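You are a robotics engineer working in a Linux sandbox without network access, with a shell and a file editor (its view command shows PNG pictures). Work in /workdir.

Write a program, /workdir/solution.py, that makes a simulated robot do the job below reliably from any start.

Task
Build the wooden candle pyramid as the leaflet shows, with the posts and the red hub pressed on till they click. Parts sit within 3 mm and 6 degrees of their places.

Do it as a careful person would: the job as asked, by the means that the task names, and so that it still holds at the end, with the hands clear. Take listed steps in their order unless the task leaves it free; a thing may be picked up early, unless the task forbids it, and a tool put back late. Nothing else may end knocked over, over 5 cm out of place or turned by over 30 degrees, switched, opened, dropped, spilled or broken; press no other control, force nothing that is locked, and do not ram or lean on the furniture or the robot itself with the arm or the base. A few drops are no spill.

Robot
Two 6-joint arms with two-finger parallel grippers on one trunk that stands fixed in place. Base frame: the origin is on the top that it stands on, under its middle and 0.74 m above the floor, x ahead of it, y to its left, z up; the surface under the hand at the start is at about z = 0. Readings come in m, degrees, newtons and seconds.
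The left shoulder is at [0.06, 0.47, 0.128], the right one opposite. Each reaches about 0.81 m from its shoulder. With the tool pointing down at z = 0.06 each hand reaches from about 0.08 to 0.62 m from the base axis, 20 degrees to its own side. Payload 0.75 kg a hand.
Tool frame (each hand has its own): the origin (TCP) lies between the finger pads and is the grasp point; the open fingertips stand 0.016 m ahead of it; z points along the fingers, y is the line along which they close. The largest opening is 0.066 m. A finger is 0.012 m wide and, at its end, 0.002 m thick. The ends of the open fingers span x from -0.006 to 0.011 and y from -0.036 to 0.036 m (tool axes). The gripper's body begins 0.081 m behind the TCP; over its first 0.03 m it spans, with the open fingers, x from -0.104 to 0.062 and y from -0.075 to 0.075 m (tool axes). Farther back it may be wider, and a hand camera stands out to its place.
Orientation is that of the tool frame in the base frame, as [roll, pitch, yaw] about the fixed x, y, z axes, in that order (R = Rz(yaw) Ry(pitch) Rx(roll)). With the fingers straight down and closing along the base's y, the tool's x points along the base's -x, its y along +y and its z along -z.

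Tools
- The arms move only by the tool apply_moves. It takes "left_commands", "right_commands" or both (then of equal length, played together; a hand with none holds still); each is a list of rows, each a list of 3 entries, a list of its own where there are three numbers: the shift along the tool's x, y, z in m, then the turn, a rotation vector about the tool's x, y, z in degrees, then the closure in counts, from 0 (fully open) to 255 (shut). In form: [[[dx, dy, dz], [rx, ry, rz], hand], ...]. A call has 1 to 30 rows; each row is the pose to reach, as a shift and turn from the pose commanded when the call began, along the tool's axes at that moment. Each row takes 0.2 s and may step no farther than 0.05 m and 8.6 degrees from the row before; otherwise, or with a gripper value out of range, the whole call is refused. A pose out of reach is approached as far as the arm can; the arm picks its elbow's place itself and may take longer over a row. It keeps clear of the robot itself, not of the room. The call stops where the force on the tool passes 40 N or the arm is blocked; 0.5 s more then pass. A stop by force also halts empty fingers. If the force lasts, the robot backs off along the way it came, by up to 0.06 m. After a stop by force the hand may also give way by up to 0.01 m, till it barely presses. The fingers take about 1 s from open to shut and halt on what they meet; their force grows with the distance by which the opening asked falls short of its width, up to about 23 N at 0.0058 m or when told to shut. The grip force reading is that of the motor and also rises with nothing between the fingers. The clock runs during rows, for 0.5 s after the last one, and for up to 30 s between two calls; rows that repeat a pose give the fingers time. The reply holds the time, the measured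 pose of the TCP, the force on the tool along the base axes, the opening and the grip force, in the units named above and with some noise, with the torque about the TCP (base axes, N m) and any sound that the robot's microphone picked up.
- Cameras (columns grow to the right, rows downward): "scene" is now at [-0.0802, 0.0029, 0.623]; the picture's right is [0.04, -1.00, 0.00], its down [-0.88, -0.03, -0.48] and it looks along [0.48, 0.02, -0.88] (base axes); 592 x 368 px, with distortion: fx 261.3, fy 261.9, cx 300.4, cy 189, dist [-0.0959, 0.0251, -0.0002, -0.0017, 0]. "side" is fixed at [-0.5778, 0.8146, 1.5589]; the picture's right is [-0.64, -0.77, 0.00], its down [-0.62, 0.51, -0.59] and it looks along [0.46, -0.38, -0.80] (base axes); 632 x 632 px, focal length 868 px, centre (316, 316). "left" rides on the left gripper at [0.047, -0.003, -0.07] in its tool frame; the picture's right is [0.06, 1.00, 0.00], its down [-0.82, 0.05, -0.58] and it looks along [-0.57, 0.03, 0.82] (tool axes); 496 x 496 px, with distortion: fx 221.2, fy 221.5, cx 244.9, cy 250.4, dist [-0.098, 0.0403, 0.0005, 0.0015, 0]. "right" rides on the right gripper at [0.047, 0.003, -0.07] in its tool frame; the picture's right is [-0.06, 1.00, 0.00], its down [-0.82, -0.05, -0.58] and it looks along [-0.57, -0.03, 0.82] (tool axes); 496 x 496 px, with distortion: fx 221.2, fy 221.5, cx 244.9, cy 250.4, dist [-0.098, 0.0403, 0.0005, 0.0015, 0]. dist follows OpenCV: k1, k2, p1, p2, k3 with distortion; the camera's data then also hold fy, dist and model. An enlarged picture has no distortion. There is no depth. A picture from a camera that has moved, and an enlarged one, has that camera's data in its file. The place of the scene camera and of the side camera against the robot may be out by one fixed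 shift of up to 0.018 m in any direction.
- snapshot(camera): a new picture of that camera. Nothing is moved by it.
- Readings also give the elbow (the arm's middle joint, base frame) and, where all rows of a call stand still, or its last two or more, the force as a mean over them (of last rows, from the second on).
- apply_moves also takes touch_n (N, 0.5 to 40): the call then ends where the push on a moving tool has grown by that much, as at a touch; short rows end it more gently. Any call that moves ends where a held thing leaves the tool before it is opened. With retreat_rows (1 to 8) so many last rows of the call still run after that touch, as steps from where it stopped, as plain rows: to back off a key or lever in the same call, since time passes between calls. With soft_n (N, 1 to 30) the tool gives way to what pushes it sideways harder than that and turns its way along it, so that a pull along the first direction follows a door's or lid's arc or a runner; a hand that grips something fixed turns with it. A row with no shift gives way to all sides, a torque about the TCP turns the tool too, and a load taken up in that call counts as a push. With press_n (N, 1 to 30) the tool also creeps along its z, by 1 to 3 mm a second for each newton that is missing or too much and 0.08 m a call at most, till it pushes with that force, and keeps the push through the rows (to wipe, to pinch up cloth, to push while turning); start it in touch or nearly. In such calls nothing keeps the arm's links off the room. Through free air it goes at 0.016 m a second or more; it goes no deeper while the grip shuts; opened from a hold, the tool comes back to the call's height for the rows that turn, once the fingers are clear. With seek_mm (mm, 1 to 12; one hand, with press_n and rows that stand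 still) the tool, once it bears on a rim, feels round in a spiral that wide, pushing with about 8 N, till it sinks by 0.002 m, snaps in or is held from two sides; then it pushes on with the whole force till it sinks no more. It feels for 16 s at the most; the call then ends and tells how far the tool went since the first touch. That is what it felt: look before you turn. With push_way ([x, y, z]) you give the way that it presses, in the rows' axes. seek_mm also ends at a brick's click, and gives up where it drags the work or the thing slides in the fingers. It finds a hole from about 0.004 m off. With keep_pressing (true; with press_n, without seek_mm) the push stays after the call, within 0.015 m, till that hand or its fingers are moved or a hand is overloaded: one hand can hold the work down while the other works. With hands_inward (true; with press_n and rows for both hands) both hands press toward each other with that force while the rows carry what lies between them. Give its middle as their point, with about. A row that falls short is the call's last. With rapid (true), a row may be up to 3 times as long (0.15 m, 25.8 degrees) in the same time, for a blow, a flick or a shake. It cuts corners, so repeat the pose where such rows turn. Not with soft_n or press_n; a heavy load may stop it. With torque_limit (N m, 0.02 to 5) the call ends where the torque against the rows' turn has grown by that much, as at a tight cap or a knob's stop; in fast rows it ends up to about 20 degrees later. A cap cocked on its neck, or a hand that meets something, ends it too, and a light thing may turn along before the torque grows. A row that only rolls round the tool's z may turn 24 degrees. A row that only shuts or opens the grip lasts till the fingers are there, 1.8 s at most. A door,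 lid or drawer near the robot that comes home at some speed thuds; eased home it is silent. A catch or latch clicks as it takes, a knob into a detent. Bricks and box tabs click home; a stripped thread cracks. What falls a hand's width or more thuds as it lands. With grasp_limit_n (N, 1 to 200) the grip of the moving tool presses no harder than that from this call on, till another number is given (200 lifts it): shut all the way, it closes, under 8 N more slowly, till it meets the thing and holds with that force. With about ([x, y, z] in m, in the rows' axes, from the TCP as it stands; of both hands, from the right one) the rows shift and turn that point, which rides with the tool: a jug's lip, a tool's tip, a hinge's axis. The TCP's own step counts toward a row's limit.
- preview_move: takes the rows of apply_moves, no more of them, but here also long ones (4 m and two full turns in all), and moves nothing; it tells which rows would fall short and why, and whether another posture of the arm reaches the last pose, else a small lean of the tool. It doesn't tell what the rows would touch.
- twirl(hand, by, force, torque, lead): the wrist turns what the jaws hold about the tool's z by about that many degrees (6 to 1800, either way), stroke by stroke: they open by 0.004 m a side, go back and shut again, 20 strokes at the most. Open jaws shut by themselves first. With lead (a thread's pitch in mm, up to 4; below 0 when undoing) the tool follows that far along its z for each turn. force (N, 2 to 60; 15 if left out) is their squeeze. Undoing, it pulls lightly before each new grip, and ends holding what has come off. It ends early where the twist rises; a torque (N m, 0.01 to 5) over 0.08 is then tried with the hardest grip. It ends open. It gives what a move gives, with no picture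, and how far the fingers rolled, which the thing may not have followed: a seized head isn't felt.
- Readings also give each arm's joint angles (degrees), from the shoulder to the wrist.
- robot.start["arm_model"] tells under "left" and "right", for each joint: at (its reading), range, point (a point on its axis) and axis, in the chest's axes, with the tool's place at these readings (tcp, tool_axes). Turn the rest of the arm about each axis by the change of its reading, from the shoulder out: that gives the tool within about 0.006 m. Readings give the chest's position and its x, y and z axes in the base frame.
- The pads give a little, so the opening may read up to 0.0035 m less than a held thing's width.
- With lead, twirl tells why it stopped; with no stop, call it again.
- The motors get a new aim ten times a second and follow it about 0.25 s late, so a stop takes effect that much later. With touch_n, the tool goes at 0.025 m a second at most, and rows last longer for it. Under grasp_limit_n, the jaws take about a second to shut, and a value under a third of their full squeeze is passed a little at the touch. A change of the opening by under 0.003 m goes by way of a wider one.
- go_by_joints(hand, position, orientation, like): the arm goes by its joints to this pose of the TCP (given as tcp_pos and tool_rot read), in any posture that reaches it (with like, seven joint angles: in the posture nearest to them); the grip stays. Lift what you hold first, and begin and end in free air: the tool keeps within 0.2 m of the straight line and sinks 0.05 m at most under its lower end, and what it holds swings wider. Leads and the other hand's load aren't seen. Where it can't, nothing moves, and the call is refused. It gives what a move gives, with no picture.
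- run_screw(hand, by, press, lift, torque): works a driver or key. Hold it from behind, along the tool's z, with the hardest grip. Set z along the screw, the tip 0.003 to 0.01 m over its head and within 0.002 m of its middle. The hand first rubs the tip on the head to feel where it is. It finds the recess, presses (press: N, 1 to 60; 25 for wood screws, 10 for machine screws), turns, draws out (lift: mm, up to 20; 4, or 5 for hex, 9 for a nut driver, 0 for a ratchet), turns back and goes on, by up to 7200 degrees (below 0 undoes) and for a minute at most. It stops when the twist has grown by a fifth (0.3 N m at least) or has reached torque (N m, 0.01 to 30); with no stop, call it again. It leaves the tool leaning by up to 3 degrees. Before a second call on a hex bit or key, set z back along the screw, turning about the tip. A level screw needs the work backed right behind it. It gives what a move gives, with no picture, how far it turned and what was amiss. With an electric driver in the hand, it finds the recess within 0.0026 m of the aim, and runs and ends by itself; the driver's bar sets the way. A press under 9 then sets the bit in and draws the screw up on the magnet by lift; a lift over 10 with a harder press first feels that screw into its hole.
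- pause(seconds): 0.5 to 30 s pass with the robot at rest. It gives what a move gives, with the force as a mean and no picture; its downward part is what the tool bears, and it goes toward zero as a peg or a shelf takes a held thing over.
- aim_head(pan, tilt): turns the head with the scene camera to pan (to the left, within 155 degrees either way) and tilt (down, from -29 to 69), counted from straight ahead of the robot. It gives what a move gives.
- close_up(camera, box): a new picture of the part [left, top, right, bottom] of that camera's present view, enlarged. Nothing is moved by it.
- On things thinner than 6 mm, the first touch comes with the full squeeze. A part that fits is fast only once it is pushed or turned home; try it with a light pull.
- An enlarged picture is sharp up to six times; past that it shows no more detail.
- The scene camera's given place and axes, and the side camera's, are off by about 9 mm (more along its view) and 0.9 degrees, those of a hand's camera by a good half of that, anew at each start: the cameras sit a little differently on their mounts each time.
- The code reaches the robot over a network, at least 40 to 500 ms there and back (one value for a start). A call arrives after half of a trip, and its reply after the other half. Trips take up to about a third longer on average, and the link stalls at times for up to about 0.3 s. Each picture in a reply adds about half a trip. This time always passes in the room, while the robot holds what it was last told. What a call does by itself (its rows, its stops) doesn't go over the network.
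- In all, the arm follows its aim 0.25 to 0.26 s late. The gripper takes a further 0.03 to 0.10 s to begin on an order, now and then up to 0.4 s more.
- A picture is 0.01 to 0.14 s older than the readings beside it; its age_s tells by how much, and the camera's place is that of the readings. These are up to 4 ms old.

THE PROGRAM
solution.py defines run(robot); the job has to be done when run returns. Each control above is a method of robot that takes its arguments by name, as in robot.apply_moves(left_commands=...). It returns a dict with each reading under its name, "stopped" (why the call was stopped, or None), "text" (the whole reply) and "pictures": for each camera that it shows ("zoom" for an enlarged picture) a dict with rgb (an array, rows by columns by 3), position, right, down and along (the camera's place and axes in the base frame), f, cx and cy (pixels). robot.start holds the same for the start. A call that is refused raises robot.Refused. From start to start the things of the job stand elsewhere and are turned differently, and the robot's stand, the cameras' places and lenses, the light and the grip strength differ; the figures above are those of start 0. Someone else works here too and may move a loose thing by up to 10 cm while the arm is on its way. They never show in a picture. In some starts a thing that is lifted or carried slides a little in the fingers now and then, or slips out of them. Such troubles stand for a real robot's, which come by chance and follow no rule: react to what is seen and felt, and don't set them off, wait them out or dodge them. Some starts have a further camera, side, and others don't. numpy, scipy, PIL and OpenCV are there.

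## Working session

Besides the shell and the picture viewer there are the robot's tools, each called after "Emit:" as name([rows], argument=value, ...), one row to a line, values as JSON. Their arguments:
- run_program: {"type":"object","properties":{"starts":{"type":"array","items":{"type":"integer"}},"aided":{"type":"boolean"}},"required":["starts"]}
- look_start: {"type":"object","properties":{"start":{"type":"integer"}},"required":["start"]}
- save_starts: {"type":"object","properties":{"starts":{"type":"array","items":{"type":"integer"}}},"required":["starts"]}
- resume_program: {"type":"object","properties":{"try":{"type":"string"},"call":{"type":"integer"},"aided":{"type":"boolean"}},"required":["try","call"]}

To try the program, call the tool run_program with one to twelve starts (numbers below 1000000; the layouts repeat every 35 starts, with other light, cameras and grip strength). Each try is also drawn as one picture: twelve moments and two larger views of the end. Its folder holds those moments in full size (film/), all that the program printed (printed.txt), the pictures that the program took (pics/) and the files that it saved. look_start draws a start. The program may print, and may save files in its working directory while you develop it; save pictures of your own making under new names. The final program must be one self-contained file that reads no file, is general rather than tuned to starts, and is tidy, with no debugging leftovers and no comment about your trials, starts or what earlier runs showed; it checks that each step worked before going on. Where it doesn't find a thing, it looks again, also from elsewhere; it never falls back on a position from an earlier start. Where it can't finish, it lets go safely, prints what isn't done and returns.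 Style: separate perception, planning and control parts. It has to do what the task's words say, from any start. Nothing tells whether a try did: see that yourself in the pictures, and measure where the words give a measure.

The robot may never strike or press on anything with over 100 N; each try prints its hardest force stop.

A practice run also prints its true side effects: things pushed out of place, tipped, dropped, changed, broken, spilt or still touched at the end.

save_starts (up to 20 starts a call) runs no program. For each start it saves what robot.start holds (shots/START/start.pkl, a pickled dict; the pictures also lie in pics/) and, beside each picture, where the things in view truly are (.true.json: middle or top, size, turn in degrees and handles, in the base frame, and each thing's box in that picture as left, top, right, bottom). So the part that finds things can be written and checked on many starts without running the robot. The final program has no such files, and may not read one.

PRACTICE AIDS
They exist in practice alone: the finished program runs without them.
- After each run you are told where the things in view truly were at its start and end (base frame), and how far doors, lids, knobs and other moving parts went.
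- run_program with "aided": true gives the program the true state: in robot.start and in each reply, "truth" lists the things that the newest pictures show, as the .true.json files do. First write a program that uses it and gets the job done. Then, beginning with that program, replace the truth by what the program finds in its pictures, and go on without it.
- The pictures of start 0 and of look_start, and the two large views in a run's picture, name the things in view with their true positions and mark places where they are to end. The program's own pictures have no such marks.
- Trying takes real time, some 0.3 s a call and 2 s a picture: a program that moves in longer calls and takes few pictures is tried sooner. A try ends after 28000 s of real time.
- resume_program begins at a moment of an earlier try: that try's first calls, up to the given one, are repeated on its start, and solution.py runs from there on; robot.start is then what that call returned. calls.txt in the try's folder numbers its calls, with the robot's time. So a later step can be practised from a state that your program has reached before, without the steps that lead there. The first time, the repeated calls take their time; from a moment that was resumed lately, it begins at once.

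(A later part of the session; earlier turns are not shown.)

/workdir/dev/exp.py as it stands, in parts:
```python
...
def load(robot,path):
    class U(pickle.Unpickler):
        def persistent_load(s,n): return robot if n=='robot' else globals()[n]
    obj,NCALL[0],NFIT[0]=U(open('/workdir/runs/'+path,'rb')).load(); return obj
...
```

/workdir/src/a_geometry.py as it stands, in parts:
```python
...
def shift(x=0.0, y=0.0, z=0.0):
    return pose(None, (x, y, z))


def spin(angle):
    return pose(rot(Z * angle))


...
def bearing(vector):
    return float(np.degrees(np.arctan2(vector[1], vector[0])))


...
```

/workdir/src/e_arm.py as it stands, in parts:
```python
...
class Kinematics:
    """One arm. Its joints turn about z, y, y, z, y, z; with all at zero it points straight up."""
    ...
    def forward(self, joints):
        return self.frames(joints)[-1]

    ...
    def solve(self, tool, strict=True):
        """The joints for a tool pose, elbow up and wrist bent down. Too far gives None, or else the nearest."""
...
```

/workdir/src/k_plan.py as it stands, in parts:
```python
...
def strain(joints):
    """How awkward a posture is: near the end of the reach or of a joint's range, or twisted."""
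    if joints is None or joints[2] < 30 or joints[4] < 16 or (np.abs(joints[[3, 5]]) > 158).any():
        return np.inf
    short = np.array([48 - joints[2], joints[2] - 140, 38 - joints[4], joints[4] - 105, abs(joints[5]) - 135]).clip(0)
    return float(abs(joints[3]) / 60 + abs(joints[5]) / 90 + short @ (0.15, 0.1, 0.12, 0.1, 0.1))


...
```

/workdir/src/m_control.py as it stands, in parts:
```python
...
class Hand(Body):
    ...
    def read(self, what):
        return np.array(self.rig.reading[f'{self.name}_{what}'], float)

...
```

```bash
cd /workdir; cat dev/exp.py dev/s_full1.py dev/dry.py dev/lib.py dev/fake.py dev/w5.py dev/mont.py
```

```text
"""experiment harness: aided start, real perception/control"""
exec(open('/workdir/dev/lib.py').read())
KINDS={'pyramid base':BASE,'turntable':TURNTABLE,'wooden snowman':SNOWMAN,'small red candle':CANDLE,'red crossbar':CROSSBAR,'wooden vane':VANE,'turned post':POST}
LOG=open('log.txt','w'); MOVES=[]
def log(*a): print(*a,file=LOG,flush=True)
def truth_frame(t):
    c=np.array(t['centre'])*1000; k=KINDS[t['name']]
    if k is VANE:
        R=rot(Z*t['yaw'])@(rot(Y*t['tilt']) if t['tilt']<15 else rot(Y*9.7)@rot(X*-31.5))
        return pose(R,c-R@[45,0,1.3])
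    return shift(c[0],c[1],c[2]-t['size'][2]*500)@spin(t['yaw'])
_fit=Eyes.fit; NFIT=[0]
def fit_logged(self,camera,view,body,turning=False):
    prior=self.belief.between(camera,body)[0]; t=time.time(); f=_fit(self,camera,view,body,turning); NFIT[0]+=1
    log(f'  fit {NFIT[0]} {camera.name} {body.kind.name} sup {f.support:.2f} n {f.count:.0f} sur {f.surprise:.1f}',difference(prior,f.frame),f'{time.time()-t:.1f}s')
    os.makedirs('fits',exist_ok=True)
    cv2.imwrite(f'fits/{NFIT[0]:03d}.jpg',draw(view,[(body.kind.solid,f.frame)],others=self.others(camera,body),text=f'{NFIT[0]} {body.kind.name} {f.support:.2f}')[:,:,::-1])
    return f
Eyes.fit=fit_logged
REAL={}; T00=time.time(); _call=Rig.call; NCALL=[0]
def call_logged(self,name,**k):
    before={h:x.arm.joints for h,x in self.hands.items()}; t0=time.time(); r=_call(self,name,**k); NCALL[0]+=1; REAL.setdefault(name,[]).append(time.time()-t0)
    if name=='apply_moves':
        h='left' if 'left_commands' in k else 'right'; x=self.hands[h]
        MOVES.append(dict(h=h,n=NCALL[0],before=before[h],after=x.arm.joints,orders=[x.kinematics.solve(nudge(x.order,np.r_[np.array(w[0])*1000,w[1]])) for w in k[h+'_commands']],F=r[h+'_ft_force'],t=r['time']))
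        extra=[l for l in r['text'].split('\n') if not l.startswith(('left','right','time','chest','head'))]
        if extra: log('  TEXT',NCALL[0],extra)
    return r
Rig.call=call_logged
class Exp:
    def __init__(s,robot,extra=()):
        s.rig=Rig(robot); s.things=[]; s.eyes=Eyes(s.rig,s.things); s.walls=(780,-600); s.L,s.R=s.rig.hands['left'],s.rig.hands['right']
        for t in robot.start['truth']:
            k=KINDS[t['name']]; s.add(k,truth_frame(t),(1.5,1.5,.1,.05,.05,2) if k is not VANE else (3,3,1,3,3,3))
        for k,f in extra: s.add(k,f,(8,8,.1,.05,.05,3))
        s.base=s.all(BASE)[0]
    def add(s,k,f,d):
        b=Body(s.rig.belief,k).put(None,f,d); b.slack=((8,8,.1,.05,.05,8),None); s.things.append(b); return b
    def all(s,k): return [t for t in s.things if t.kind is k]
    def space(s,hand,gap=None,skip=(),load=True):
        sh=[(t.kind.solid,t.world()) for t in s.things if t not in skip and t is not hand.load]+[(STAND,np.eye(4))]
        sh+=[x for h in s.rig.hands.values() if h is not hand for x in h.shapes()]
        pts=carry(hand.load.frame,hand.load.kind.cloud) if load and hand.load else np.zeros((0,3))
        return Space(hand.kinematics,sh,s.walls,hand.gap if gap is None else gap,pts)
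    def go(s,hand,tool):
        t=time.time(); sp=s.space(hand); q=hand.kinematics.solve(tool); way=sp.route(hand.joints(),q)
        log('go',hand.name,tool[:3,3],q,'room',round(sp.room(hand.joints()),1),round(sp.room(q),1),'vias',way and len(way),f'{time.time()-t:.1f}s')
        hand.travel(way); s.err(hand,tool)
        if hand.load: hand.load.loosen((.3,.1,.3,.2,.6,.2),np.eye(4))
    def err(s,hand,tool,tag=''):
        w=hand.world(); log('  at',NCALL[0],tag,w[:3,3]-tool[:3,3],rotvec(w[:3,:3]@tool[:3,:3].T),'F',hand.read('ft_force'),'gap',hand.gap,hand.read('grip_force'))
    def park(s,hand): s.go(hand,pose(aimed(-12*SIDES[hand.name],10),(350,420*SIDES[hand.name],235)))
    def setup(s):
        for h in (s.L,s.R): h.take_over(); s.park(h); log('mount',s.eyes.find_mount(h),difference(np.eye(4),h.camera.frame))
    def calibrate(s,h):
        b=s.base.world()[:3,3]; a=bearing(b-h.kinematics.shoulder)
        for dy,p,d in((45,15,150),(0,35,200),(-45,15,150)):
            s.go(h,pose(aimed(a+dy,p),b-heading(a+dy)*d*.75+Z*170)); s.eyes.look(h.camera,s.base); log('offsets',h.arm.offsets)
    def truth(s,name=None):
        for t in s.rig.reading.get('truth',[]):
            if name in t['name']: log('  TRUTH',t['name'],np.array(t['centre'])*1000,t['yaw'],t['tilt'])
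    def scene(s,pts,m=10): return s.eyes.take(s.rig.head,s.rig.head.box_round(np.atleast_2d(pts),m))
    def shot(s,name,bodies,cam=None):
        cam=cam or s.rig.head; v=s.eyes.frame(cam,bodies,15); cv2.imwrite(f'shot_{name}.jpg',v.rgb[:,:,::-1])
    def done(s): log('REAL',round(time.time()-T00),'cpu',round(time.process_time()),{k:(len(v),round(sum(v))) for k,v in REAL.items()}); pickle.dump(MOVES,open('moves.pkl','wb'))
    def best(s,hand,tools,ways,gap,skip=()):
        sp=s.space(hand,gap,skip,False); out=[]
        for T in tools:
            q=hand.kinematics.solve(T); r=min(sp.room_along(T,w(T),8) for w in ways)
            if r>0: out.append((r*.5-.03*abs(q[3])-.03*abs(q[5])-.1*max(0,40-q[2])-.1*max(0,40-q[4]),T))
        log('  options',len(out),'of',len(tools)); return max(out,key=lambda o:o[0])[1]
    def pick(s,hand,part,tools,gap,hover=45,force=None):
        T=s.best(hand,tools,[lambda T:-hover*T[:3,2],lambda T:Z*30],gap); grip=inverse(part.world())@T
        hand.set_gap(gap); s.go(hand,T@shift(z=-hover)); s.eyes.look(hand.camera,part)
        def target():
            W=part.world()@grip
            return pose(T[:3,:3],W[:3,3]) if part.kind not in(VANE,CROSSBAR) else W
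        hand.approach(target()@shift(z=-18),14*target()[:3,2]); s.err(hand,target()@shift(z=-18),'near'); s.eyes.look(hand.camera,part)
        hand.stroke(target()[:3,3]-hand.world()[:3,3]); s.err(hand,target(),'grasp')
        hand.set_gap(0,**({} if force is None else dict(grasp_limit_n=force))); s.err(hand,target(),'closed')
        part.put(hand,inverse(hand.world())@part.world(),(1.2,1,1.2,2,3,2),np.eye(4)); hand.load=part; part.slack=((3,1,3,2,7,2),np.eye(4))
        hand.glide(moved(hand.world(),Z*35),8); s.err(hand,hand.world(),'lifted'); s.eyes.look(hand.camera,part)
        log('  in hand',difference(np.eye(4),inverse(part.frame)),'tilt',tilt_of(part.world()))
    def release(s,hand,parent,gap,way=None):
        part=hand.load
        part.put(parent,inverse(parent.world())@part.world() if parent else part.world(),(1.5,1.5,3,3,3,3)); hand.load=None; part.slack=((3,3,5,5,5,8),None)
        w=hand.world(); hand.play(hand.lead([hand.arm.joints])*2); s.err(hand,w,'unloaded'); hand.set_gap(gap); s.err(hand,w,'opened')
        hand.glide(moved(hand.world(),-45*hand.world()[:3,2] if way is None else way),10); s.eyes.look(hand.camera,part); log('  placed',difference(np.eye(4),part.frame)); s.truth(part.kind.name)
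    def miss(s,hand,parent,seat):
        part=hand.load; S=parent.world()@seat; w=part.world()
        if part.kind not in (VANE,CROSSBAR): S=S@spin(yaw_of(inverse(S)@w))
        A=rot(Z*hand.arm.joints[0])
        return S,np.r_[(w[:3,3]-S[:3,3])@A,rotvec(w[:3,:3]@S[:3,:3].T)@A]
    def align(s,hand,parent,seat,above,tol=.5,turn=1.5,n=8,look=True,way=14,bias=0*Z):
        part=hand.load; keep=False
        for i in range(n):
            S,e=s.miss(hand,parent,seat)
            hand.approach(moved(S,Z*above+bias)@inverse(part.frame),-way*Z,keep)
            if i<1 and look: s.eyes.look(hand.camera,part,parent); log('  sd',np.sqrt(np.diag(s.rig.belief.between(parent,part)[1])))
            S,e=s.miss(hand,parent,seat); e[:3]-=Z*above+bias@rot(Z*hand.arm.joints[0]); log('  align',NCALL[0],i,e,hand.drag,'keep' if np.any(keep) else '')
            side=abs(e[1])<tol and abs(e[3])<turn and abs(e[5])<(.5 if part.kind is CROSSBAR else turn)
            keep=np.array([1,0,0,1,0,1],bool)&side
            if side and abs(e[0])<tol*1.2 and abs(e[4])<turn and abs(e[2])<3: break
    def down(s,hand,parent,seat,by):
        r=hand.stroke(-Z*by); e=s.miss(hand,parent,seat)[1]
        log('  down',NCALL[0],round(by,1),'->',e,'F',hand.read('ft_force'),hand.gap,r['stopped']); return e[2],'snap' in r['text'] or 'click' in r['text']
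    def enter(s,hand,parent,seat,rim,tol,tries=5,**k):
        for i in range(tries):
            s.align(hand,parent,seat,rim+4.5,tol,look=i%2==0,**k)
            z,_=s.down(hand,parent,seat,s.miss(hand,parent,seat)[1][2]-rim+6)
            if z<rim-2.5: return z
            log('  NOT IN')
        return z
def upright(part,z,pitch,depth=4): 
    return [moved(pose(aimed(y,pitch)),carry(part.world(),Z*z))@shift(-1,0,-depth) for y in range(-180,180,10)]
def places(hand,S,yaws=range(-180,180,10)): return [S@spin(y)@inverse(hand.load.frame) for y in yaws]

def _names(): return {id(v):k for k,v in globals().items() if isinstance(v,(type,Kind,Solid)) and not k.startswith('_')}
def save(obj,robot,tag):
    names=_names()
    class P(pickle.Pickler):
        def persistent_id(s,o): return 'robot' if o is robot else names.get(id(o))
    with open(f'ck_{NCALL[0]}.pkl','wb') as f: P(f).dump((obj,NCALL[0],NFIT[0]))
    log('CHECKPOINT',tag,NCALL[0])
def load(robot,path):
    class U(pickle.Unpickler):
        def persistent_load(s,n): return robot if n=='robot' else globals()[n]
    obj,NCALL[0],NFIT[0]=U(open('/workdir/runs/'+path,'rb')).load(); return obj
def fit_round(e,hand,part,z,depth,gap,parent,seat,rim,extra=(2,),pitch=30):
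    log('=====',part.kind.name)
    e.pick(hand,part,upright(part,z,pitch,depth),gap); S=parent.world()@seat
    T=e.best(hand,[T for T in places(hand,S)],[lambda T:Z*50,lambda T:-45*T[:3,2]],gap)
    e.go(hand,moved(T,Z*(rim+30))); e.eyes.look(hand.camera,part,parent)
    z=e.enter(hand,parent,seat,rim,.9)
    for k,d in enumerate(extra):
        z,snap=e.down(hand,parent,seat,d+(z if k==0 else 0))
        if snap: break
    e.eyes.look(hand.camera,part,parent); log('  seated',difference(parent.world()@seat,part.world())); e.shot(f'{NCALL[0]}',[part])
    e.release(hand,parent,gap)
exec(open('/workdir/dev/exp.py').read())
def along(part,x,z,yaws,pitches): return [part.world()@pose(aimed(y,p),(x,0,z))@shift(-2,0,-16) for y in yaws for p in pitches]
def run(robot):
    e=Exp(robot,[(LEAFLET,shift(578,172)),(RACK,shift(418,305)),(HUB,shift(372,-495))]); R,L=e.R,e.L
    try:
        e.setup(); e.calibrate(R)
        t=e.all(TURNTABLE)[0]
        fit_round(e,R,t,50,4,40,e.base,shift(z=WASHER_TOP),12)
        seats=sorted([shift(x,0,PLATE_TOP) for x in (-74,74)],key=lambda p:-norm((e.base.world()@p)[:3,3]-R.kinematics.shoulder))
        for m,p in zip(e.all(POST),seats): fit_round(e,R,m,52,4,36,e.base,p,12.2,(2,3,3,4),pitch=20)
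        e.park(R); e.calibrate(L); bar=e.all(CROSSBAR)[0]; log('===== bar')
        e.pick(L,bar,along(bar,0,5,(0,180),(20,)),40)
        def score(s):
            T=moved(e.base.world()@s,Z*60)@inverse(bar.frame); q=L.kinematics.solve(T)
            return -1e9 if q is None else e.space(L).room_at(T)-.01*abs(q[5])
        seat0=max([shift(z=PLATE_TOP+POST_SHOULDER)@spin(a) for a in (0,180)],key=score)
        e.go(L,moved(e.base.world()@seat0,Z*75)@inverse(bar.frame)); e.eyes.look(L.camera,bar,t,e.base,*e.all(POST))
        tip=carry(inverse(e.base.world())@t.world(),Z*152); log('tip',tip); seat=moved(seat0,tip*(1,1,0))
        e.enter(L,e.base,seat,50,.9); e.eyes.look(L.camera,bar,t,e.base,*e.all(POST))
        L.glide(moved(e.base.world()@seat0,Z*28)@inverse(bar.frame),6)
        z=e.enter(L,e.base,seat0,16,.7,way=10); e.down(L,e.base,seat0,z+2); e.eyes.look(L.camera,bar,e.base); log(difference(e.base.world(),bar.world()))
        e.shot('bar',[bar]); e.release(L,e.base,40); e.park(L)
        hub=e.all(HUB)[0]; e.eyes.look(e.rig.head,hub)
        fit_round(e,R,hub,26,10,34,t,shift(z=140),12,(0,3,3,3,3,3,3,3,3),pitch=20); e.park(R)
        e.shot('hub',[hub]); e.shot('hubside',[hub],L.camera)
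        V=e.all(VANE); log([(i,v.world()[:3,3],tilt_of(v.world())) for i,v in enumerate(V)])
        for v in sorted(V,key=lambda v:norm(v.world()[:2,3]-(350,260)))[:2]:
            log('===== vane'); v.slack=((5,5,4,6,8,6),None)
            e.pick(L,v,along(v,1,3.5,(180,),(20,)),22); 
            H=hub.world(); seat=min([spin(a)@shift(SLOT_RING,0,HUB_TOP) for a in range(0,360,60)],key=lambda s:abs(wrap(yaw_of(H@s)-bearing(L.kinematics.shoulder-H[:3,3])))+1000*any(norm((H@s)[:3,3]-o.world()[:3,3])<8 for o in e.all(VANE)))
            e.go(L,moved(H@seat,Z*40)@inverse(v.frame)); view=e.eyes.frame(L.camera,[hub,v]); e.eyes.measure(L.camera,view,v); hub.loosen((.1,.1,.1,.1,.1,20)); e.eyes.measure(L.camera,view,hub,True)
            z=e.enter(L,hub,seat,13,.6,tries=5)
            if z>9.5:
                r=L.send([L.order]*2,press_n=8,seek_mm=3,push_way=list(-Z@L.order[:3,:3])); L.order=L.read_pose(); log('seek',e.miss(L,hub,seat)[1])
            else: e.down(L,hub,seat,z+2)
            e.eyes.look(L.camera,v,hub); log('  seated',difference(hub.world()@seat,v.world())); e.shot(f'v{NCALL[0]}',[hub,v]); e.release(L,hub,17)
    finally: e.done()
exec(open('/workdir/dev/lib.py').read()); exec(open('/workdir/dev/fake.py').read())
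def world(i):
    r=FakeRobot(i); rig=Rig(r); scene=Scene(rig); F=pickle.load(open(f'/workdir/data/found{i}.pkl','rb'))
    b=[t for t in truth_of(i) if t['name']=='pyramid base'][0]; d=(np.array(b['centre'])*1000-[f for n,f in F if n=='base'][0][:3,3])*(1,1,0)
    for n,f in F[:-1]:
        t=[t for t in scene.lost() if t.kind.name==n][0]; t.put(None,moved(f,d),np.zeros(6)); scene.things.append(t)
    low,high=F[-1][1]; scene.table=(low+d,high+d); scene.room=[(make_room(low+d,high+d,(1,0,0,1)),np.eye(4))]
    return rig,scene
if __name__=='__main__':
  for i in map(int,sys.argv[1:]):
    rig,scene=world(i); P=Planner(scene); out=[]; t0=time.time()
    for kind,parent,_ in STEPS:
        n=0
        while scene.free(kind) and n<14:
            n+=1; t=time.time(); m=P.next_move(kind)
            if m is None: out.append(f'**{kind.name} NONE**'); break
            if m.seat:
                m.part.put(m.seat.parent,m.seat.frame,np.zeros(6)); m.seat.part=m.part
                if kind is VANE and scene.free(VANE):
                    s=scene.free(VANE)[0]; tt=scene.one(TURNTABLE); tt.frame=tt.frame@spin(bearing(rig.hands['left'].kinematics.shoulder-s.parent.world()[:3,3])-yaw_of(s.world())-15)
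            else: m.part.put(None,m.spot,np.zeros(6))
            out.append(f'{kind.name[:3]}{"" if m.seat else ">"}{m.hand.name[0].upper()}{m.cost:.0f}'+(f'({time.time()-t:.0f}s)' if time.time()-t>3 else ''))
    print(i,' '.join(out),f'| {time.time()-t0:.0f}s',flush=True)
import glob, pickle, time, sys, os, json
for _f in sorted(glob.glob('/workdir/src/*.py')):
    exec(compile(open(_f).read(), _f, 'exec'))
np.set_printoptions(precision=2, suppress=True, linewidth=200)
def tile(ims, path, size=330, cols=4):
    out=[]
    for im in ims:
        s=size/max(im.shape[:2]); im=cv2.resize(im,None,fx=s,fy=s,interpolation=cv2.INTER_AREA if s<1 else cv2.INTER_CUBIC)
        c=np.zeros((size,size,3),np.uint8); c[:min(size,im.shape[0]),:min(size,im.shape[1])]=im[:size,:size]; out.append(c)
    cols=min(cols,len(out))
    while len(out)%cols: out.append(out[0]*0)
    cv2.imwrite(path,np.vstack([np.hstack(out[i:i+cols]) for i in range(0,len(out),cols)])[:,:,::-1])
def draw(view, bodies, im=None, colour=(0,255,255), others=(), text=None):
    im=view.rgb.copy() if im is None else im
    for solid,frame in bodies:
        o=Outline(view,solid,frame,others,count=600)
        for p in o.pixels: cv2.circle(im,tuple(np.round(p*16).astype(int)),10,colour,-1,cv2.LINE_AA,4)
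    if text: cv2.putText(im,text,(4,18),0,0.6,(255,255,0),2)
    return im
def cam_of(p): 
    u,_,vt=np.linalg.svd(np.c_[p['right'],p['down'],p['along']]); return pose(u@vt,np.array(p['position'])*1000)
def tool_of(r,h): return pose(Rotation.from_euler('xyz',r[h+'_tool_rot'],degrees=True).as_matrix(),np.array(r[h+'_tcp_pos'])*1000)
def truth_of(i):
    T={}
    for c in ('scene','side','left','right'):
        p=f'/workdir/shots/{i}/pics/000_{c}.true.json'
        if os.path.exists(p):
            j=json.load(open(p)); j=j if isinstance(j,list) else j.get('things',j)
            for t in j: T[(t['name'],tuple(t['centre']))]=t
    return list(T.values())
"""offline stand-in for the robot: scene close-ups from saved tiles"""
class FakeRobot:
    F=1100
    def __init__(s,i):
        s.d=d=pickle.load(open(f'/workdir/data/{i}.pkl','rb')); s.start={**d['start'],**d['reading'],'pictures':{c:d[c] for c in ('scene','left','right')}}; s.n=0
        s.c=np.array([1700,1100.]); s.big=np.zeros((2200,3400,3),np.uint8)
        for k,t in enumerate([d['full']]+d['tiles']):
            g=s.F/t['f']; M=np.array([[g,0,s.c[0]-g*t['cx']],[0,g,s.c[1]-g*t['cy']]])
            cv2.warpAffine(t['rgb'],M,(3400,2200),s.big,cv2.INTER_CUBIC,cv2.BORDER_TRANSPARENT)
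    def close_up(s,camera,box):
        p=s.d['scene']; s.n+=1; K=np.array([[p['f'],0,p['cx']],[0,p['fy'],p['cy']],[0,0,1]])
        if box[2]-box[0]>580: return {'pictures':{'zoom':s.d['full']}}
        c=cv2.undistortPoints(np.array(box,float).reshape(2,1,2),K,np.array(p['dist']))[:,0]
        f=592/(c[1,0]-c[0,0]); h=int(f*(c[1,1]-c[0,1])); cx,cy=-f*c[0]; g=f/s.F
        src=s.big if g>.8 else cv2.GaussianBlur(s.big,(0,0),.35/g)
        rgb=cv2.warpAffine(src,np.array([[g,0,cx-g*s.c[0]],[0,g,cy-g*s.c[1]]]),(592,h),flags=cv2.INTER_CUBIC)
        return {'pictures':{'zoom':dict(rgb=rgb,f=f,cx=cx,cy=cy,**{k:p[k] for k in('position','right','down','along')})}}
exec(open('/workdir/dev/lib.py').read()); exec(open('/workdir/dev/fake.py').read())
_fit=Eyes.fit; SHOW=[]
def fit_logged(self,camera,view,body,turning=False):
    prior=self.belief.between(camera,body)[0]; t=time.time(); f=_fit(self,camera,view,body,turning)
    if VERB or not f.trusted() or f.support<.65 and body.kind is not LEAFLET:
        print(f'  fit {body.kind.name} score {S.s.score:.2f} sup {f.support:.2f} n {f.count:.0f} sur {f.surprise:.1f}',body.world()[:3,3],difference(prior,f.frame),f'{time.time()-t:.1f}s')
        SHOW.append(draw(view,[(body.kind.solid,f.frame)],others=self.others(camera,body),text=f'{i} {body.kind.name} {S.s.score:.2f} {f.support:.2f}'))
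    return f
Eyes.fit=fit_logged
VERB=sys.argv[1]=='v'
for i in map(int,sys.argv[2:]):
    t=time.time(); r=FakeRobot(i); rig=Rig(r); scene=Scene(rig); eyes=Eyes(rig,scene); S=Survey(rig,scene,eyes)
    v=S.overview(rig.head); S.map_table(v); S.search(rig.head,v); print('  first pass lost',[x.kind.name for x in scene.lost()]) if scene.lost() else 0
    for v in S.tiles(rig.head) if scene.lost() else ():
        S.search(rig.head,v)
        if not scene.lost(): break
    print(i,'lost',[x.kind.name for x in scene.lost()],r.n,f'{time.time()-t:.0f}s',difference(np.eye(4),rig.head.frame))
    pickle.dump([(x.kind.name,x.world()) for x in scene.things]+[('table',scene.table)],open(f'data/found{i}.pkl','wb'))
pickle.dump(SHOW,open(f'pics/show{sys.argv[2]}.pkl','wb'))
import sys, cv2, numpy as np, glob
# usage: mont.py out cols size files...
out, cols, size = sys.argv[1], int(sys.argv[2]), int(sys.argv[3])
a=[]
for f in sys.argv[4:]:
    im=cv2.imread(f); s=size/max(im.shape[:2]); im=cv2.resize(im,None,fx=s,fy=s,interpolation=cv2.INTER_AREA)
    cv2.putText(im,f.split('/')[-1][:-4],(3,14),0,0.45,(0,255,255),1); a.append(im)
H=max(i.shape[0] for i in a); W=max(i.shape[1] for i in a)
a=[cv2.copyMakeBorder(i,0,H-i.shape[0],0,W-i.shape[1],0) for i in a]
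while len(a)%cols: a.append(np.zeros_like(a[0]))
cv2.imwrite(out,np.vstack([np.hstack(a[i:i+cols]) for i in range(0,len(a),cols)]))
```

```bash
cd /workdir; export OMP_NUM_THREADS=1; (time python dev/dry.py 0 1 2 3 4 5 6 7 8 9) > /tmp/d1.txt 2>&1 & (python dev/dry.py 10 11 12 13 14 15 16 17 18 19) > /tmp/d2.txt 2>&1; wait; cat /tmp/d1.txt /tmp/d2.txt; ls runs/ | tail -50; ls runs/020*/ | head -30
```

```text
0 turR1 snoR5(9s) snoR6(4s) snoR11 posL0 posR0 canR0 can>R8 canL1 croL6 hubR1 vanL5 vanL5 vanL5 vanL6 vanL7 van>L15(10s) vanL5 | 32s
1 turR1 snoR6(4s) snoR6 sno>R21(4s) snoR4(3s) posR2 posR2 canR1 canR3 croR4 hubR1 van>L14(8s) vanR5 van>L14(7s) vanR4 van>L15(6s) vanR5 van>L16(6s) vanR6 van>L17(5s) vanR7 van>L22(7s) vanR7 | 58s
2 turR1 snoL5(10s) snoR5(4s) sno>R17(26s) snoL4 posR1 posR5 canR1 canR2 croL7 hubR1 vanR5 vanL5 van>L14(6s) vanR5 van>L16(9s) vanL5 van>L16(14s) vanL5 van>L19(10s) vanL5 | 88s
3 turR1 snoR5(6s) snoR6(4s) snoR10 posR0 posR1 canR1 canR2 croR5 hubR1 vanL6 vanL6 van>L15(7s) vanR5 van>L15(10s) vanL5 van>L15(10s) vanL5 van>L15(9s) vanL5 | 52s
4 turR3 snoR5(6s) snoR6(4s) snoR7 posR1 posR1 canR1 canR1 cro>L20 croR4 hubR0 vanL5 vanL7 vanL7 van>L16(8s) vanL5 van>L16(7s) vanL5 van>R19(8s) vanL6 | 44s
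5 turR1 snoL5(9s) snoR5(3s) sno>R16(12s) snoL4 posR1 posR5 canL0 canL1 croL4 hubR6 vanL6 vanL6 vanL6 van>L15(11s) vanL5 van>L15(9s) vanR5 van>L16(9s) vanL5 | 61s
6 turR1 snoR4(4s) snoR4 sno>R17(11s) snoL4 posL0 posR1 canR0 canL2 croL5 hubL0 vanL6 vanL6 vanL6 vanL6 van>L15(7s) vanR5 van>L16(6s) vanL5 | 38s
7 turR1 snoR4(7s) snoL4(5s) snoL5 posR1 posR5 canL0 canR3 croL3 hubR1 vanR5 vanL6 van>L15(5s) vanR5 van>L17(7s) vanL5 van>L17(9s) vanL5 van>L19(10s) vanL5 | 51s
8 turR2 snoL4(7s) snoL5(5s) snoR5 posR0 posR5 canL0 canR2 croR3 hubR2 vanL6 vanL6 vanL6 van>L15(7s) vanR5 van>L17(10s) vanL5 van>L19(10s) vanL5 | 48s
9 turR1 snoR4(8s) snoR5(4s) sno>R14(11s) snoL4 posR0 posR5 canR1 canR3 croL4 hubR2 vanL5 vanL6 van>L14(5s) vanR5 van>L16(7s) vanL5 van>L16(8s) vanL5 van>L17(7s) vanL6 | 57s

real	9m3.622s
user	8m50.644s
sys	0m3.533s
10 turR2 snoL4(6s) snoR7(3s) snoR9 posR2 posR3 canR1 can>R10 canL1 croL4 hubR1 vanL5 vanL6 vanL6 vanL6 vanL6 vanL6 | 21s
11 turR2 snoL3(6s) snoR5(6s) snoL6 posR1 posR5 canR2 canR5 croR3 hubR0 vanL6 vanL7 van>L15(5s) vanR5 van>L15(5s) vanL5 van>L18(10s) vanL5 van>L21(9s) vanL5 | 48s
12 turR1 snoR4(5s) snoR9 snoR9 posR1 posR1 canL0 canR2 croL4 hubR0 vanL5 vanL6 vanL6 vanL6 vanL7 van>L15(8s) vanL5 | 23s
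13 turR1 snoR5(5s) snoR6(4s) snoR6 posR1 posR2 canL0 canR3 croL12 hubR0 van>L14(7s) vanR4 vanL6 vanL8 vanL8 vanL10 van>L17(10s) vanL6 | 33s
14 turR1 snoR5(5s) snoR5 sno>R18(24s) snoL4 posR1 posR6 canL0 canL2 croL4 hubR2 vanL6 vanL5 van>L15(7s) vanR5 van>L15(7s) vanL5 van>L15(6s) vanL5 van>L17(6s) vanL5 | 64s
15 turR2 snoL4(9s) snoR5(4s) snoR10 posR1 posR3 canL0 canR1 croL5 hubR2 vanL5 vanL5 vanL6 van>L14(7s) vanR5 van>L15(8s) vanL5 van>L17(7s) vanL5 | 41s
16 turR1 snoR5(5s) snoR6(4s) snoR10 posL0 posR1 canR0 canR1 croL7 hubR2 vanL5 vanL6 vanL5 vanL8 van>L15(14s) vanL5 van>L15(8s) vanL5 | 39s
17 turR1 snoR5(6s) snoR6(4s) sno>R15(7s) snoL4 posR1 posR1 canR0 canR3 croL9 hubR1 vanL5 vanL5 vanL6 van>R14(5s) vanL5 van>R21(8s) vanL4 van>L16(7s) vanL5 | 46s
18 turR2 snoR4(7s) snoL4(5s) snoR7 posR0 posR1 canR1 canR1 croL10 hubR0 vanL5 vanL6 van>L15(6s) vanL5 van>L15(12s) vanL5 van>L15(13s) vanL5 van>L18(9s) vanL5 | 60s
19 turR1 snoR5(4s) snoR5 sno>R16(30s) snoL4 posR1 posR5 canR0 canR3 croR9 hubR1 vanL6 vanL7 vanL7 vanL8 van>L15(6s) vanL5 van>L16(9s) vanL5 | 58s
001_start0
003_start0
004_start0
005_start0
006_start0
007_start0
008_start0
008_start5
008_start8
009_start0
009_start3
010_start0
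011_start0
012_start0
013_start0
014_start0
015_start0
016_start0
017_start0
018_start0
019_start0
019_start3
019_start5
020_start0
020_start105
020_start35
020_start70
021_start0
021_start1
021_start2
021_start3
021_start4
021_start5
021_start6
021_start7
021_start8
021_start9
022_start10
022_start11
022_start12
022_start13
022_start14
022_start15
022_start16
022_start17
022_start18
022_start19
022_start3
022_start4
runs/020_start0/:
calls.txt
film
film.png
fits
log.txt
moves.pkl
pics
printed.txt
shot_153.jpg
shot_35.jpg
shot_60.jpg
shot_87.jpg
shot_bar.jpg
shot_hub.jpg
shot_hubside.jpg
shot_v177.jpg
solution.py

runs/020_start105/:
calls.txt
film
film.png
fits
log.txt
moves.pkl
pics
printed.txt
shot_147.jpg
shot_35.jpg
```

View /workdir/start0/pics/000_scene.png

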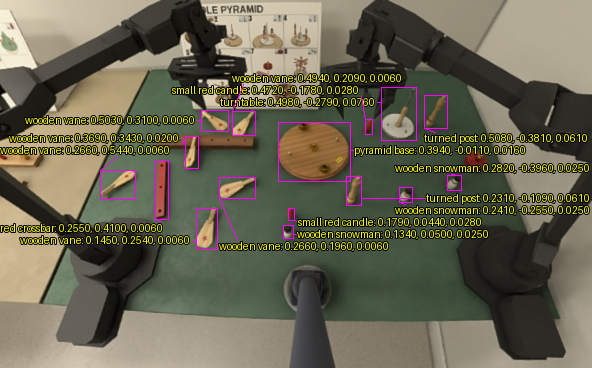

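```bash
cd /workdir; cp -r src bak/src_$(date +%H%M); grep -h TEXT runs/020*/log.txt runs/019*/log.txt | sed 's/TEXT [0-9]*//' | sort | uniq -c; grep -h -E "placed|seated|TRUTH wooden vane" runs/020_start0/log.txt | head -40; tail -3 runs/020*/log.txt | cut -c1-250; python - <<'E'
import pickle
d=pickle.load(open('/workdir/data/0.pkl','rb')); print(d['reading'].keys())
E
```

```text
     12    ['heard: snap']
  seated [ -0.34  -0.21  -0.34   0.17   0.07 -79.96]
  placed [ -0.45  -0.11  18.92   0.11  -0.2  -79.93]
  seated [ -0.29   0.02  -0.75   0.1   -0.02 -69.86]
  placed [-74.34   0.09  15.51   0.5    0.04 -69.86]
  seated [-0.53  1.22  0.07 -0.02  0.07 20.74]
  placed [73.47  0.58 16.57  0.22 -0.09 20.74]
  placed [  1.05   0.9  120.79  -0.13  -0.27 180.  ]
  seated [   0.01   -0.18   -0.23   -0.65   -0.17 -160.62]
  placed [   0.25    0.13  140.64   -0.36    0.04 -161.33]
  seated [-0.09 -0.4   0.47 -0.09  0.24 -0.03]
  placed [10.59 18.27 16.16 -0.93  2.99 59.47]
  TRUTH wooden vane [266. 544.   6.] -34.0 34
  TRUTH wooden vane [145. 254.   6.] 170.0 34
  TRUTH wooden vane [380.  53. 174.] 103.0 4
  TRUTH wooden vane [266. 196.   6.] 114.0 32
  TRUTH wooden vane [503. 310.   6.] -126.0 34
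  TRUTH wooden vane [494. 209.   6.] 152.0 34
dict_keys(['stopped', 'text', 'time', 'left_tcp_pos', 'left_tool_rot', 'left_ft_force', 'left_torque', 'left_finger_gap', 'left_grip_force', 'left_joint angles', 'left_elbow', 'right_tcp_pos', 'right_tool_rot', 'right_ft_force', 'right_torque', 'right_finger_gap', 'right_grip_force', 'right_joint angles', 'right_elbow', 'chest position', 'chest axes', 'head pan, tilt', 'truth', 'pictures'])tail: option used in invalid context -- 3
```

```bash
cd /workdir; export OMP_NUM_THREADS=1; cat > dev/x2.py <<'E'
exec(open('/workdir/dev/lib.py').read())
for side in (1,-1):
  K=Kinematics(side); print('park',K.forward(np.array([-8*side,-8,72,0,100,0.]))[:3,3])
  for b in ((210,40),(300,-30),(400,-100),(400,40),(210,-100)):
    c=np.array([*b,175.]); a=bearing(K.shoulder-c)
    for gi in (1,3):
        g=HANDLING[VANE].grips[gi]
        print(side,b,gi,' '.join('%4.1f'%min(99,strain(K.solve(shift(*c)@spin(a+d)@shift(21)@g.frame))) for d in range(-120,121,15)))
E
python dev/x2.py
```

```text
park [398.6  422.41 372.82]
1 (210, 40) 1  2.0  1.6  1.5  1.3  1.1  0.9  0.7  0.4  0.0  0.4  0.7  0.9  1.1  1.3  1.5  1.6  2.0
1 (210, 40) 3  6.0  2.4  1.8  1.8  1.7  1.6  1.3  0.9  0.6  0.9  1.3  1.6  1.7  1.8  1.8  2.4  6.0
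1 (300, -30) 1 99.0 99.0 99.0  3.5  1.1  0.9  0.6  0.3  0.0  0.3  0.6  0.9  1.1  3.5 99.0 99.0 99.0
1 (300, -30) 3 99.0 99.0 99.0  2.0  1.6  1.4  1.2  0.7  0.2  0.7  1.2  1.4  1.6  2.0 99.0 99.0 99.0
1 (400, -100) 1 99.0 99.0 99.0 99.0 99.0 99.0 99.0 99.0 99.0 99.0 99.0 99.0 99.0 99.0 99.0 99.0 99.0
1 (400, -100) 3 99.0 99.0 99.0 99.0 99.0 99.0  0.9  0.5  0.0  0.5  0.9 99.0 99.0 99.0 99.0 99.0 99.0
1 (400, 40) 1 99.0 99.0 99.0  2.7  1.1  0.9  0.6  0.3  0.0  0.3  0.6  0.9  1.1  2.7 99.0 99.0 99.0
1 (400, 40) 3 99.0 99.0 99.0  1.7  1.6  1.4  1.2  0.7  0.2  0.7  1.2  1.4  1.6  1.7 99.0 99.0 99.0
1 (210, -100) 1 99.0 99.0 99.0 99.0 99.0  1.8  0.6  0.3  0.0  0.3  0.6  1.8 99.0 99.0 99.0 99.0 99.0
1 (210, -100) 3 99.0 99.0 99.0 99.0  1.5  1.4  1.1  0.7  0.0  0.7  1.1  1.4  1.5 99.0 99.0 99.0 99.0
park [ 398.6  -422.41  372.82]
-1 (210, 40) 1 99.0 99.0  4.2  1.3  1.1  0.9  0.6  0.3  0.0  0.3  0.6  0.9  1.1  1.3  4.2 99.0 99.0
-1 (210, 40) 3 99.0 99.0  4.5  1.7  1.6  1.5  1.2  0.7  0.4  0.7  1.2  1.5  1.6  1.7  4.5 99.0 99.0
-1 (300, -30) 1 99.0  3.7  1.4  1.3  1.1  0.9  0.6  0.3  0.0  0.3  0.6  0.9  1.1  1.3  1.4  3.7 99.0
-1 (300, -30) 3 99.0 99.0  1.8  1.7  1.6  1.5  1.2  0.8  0.5  0.8  1.2  1.5  1.6  1.7  1.8 99.0 99.0
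-1 (400, -100) 1 99.0  3.9  1.4  1.3  1.1  0.9  0.6  0.3  0.0  0.3  0.6  0.9  1.1  1.3  1.4  3.9 99.0
-1 (400, -100) 3 99.0 99.0  1.8  1.7  1.6  1.5  1.2  0.8  0.5  0.8  1.2  1.5  1.6  1.7  1.8 99.0 99.0
-1 (400, 40) 1 99.0 99.0 99.0 99.0 99.0 99.0  2.3  0.9  0.3  0.9  2.3 99.0 99.0 99.0 99.0 99.0 99.0
-1 (400, 40) 3 99.0 99.0 99.0 99.0  3.3  1.3  1.1  0.6  0.0  0.6  1.1  1.3  3.3 99.0 99.0 99.0 99.0
-1 (210, -100) 1  1.7  1.6  1.5  1.4  1.2  1.0  0.7  0.4  0.0  0.4  0.7  1.0  1.2  1.4  1.5  1.6  1.7
-1 (210, -100) 3  2.9  1.9  1.9  1.8  1.8  1.6  1.4  0.9  0.5  0.9  1.4  1.6  1.8  1.8  1.9  1.9  2.9
```

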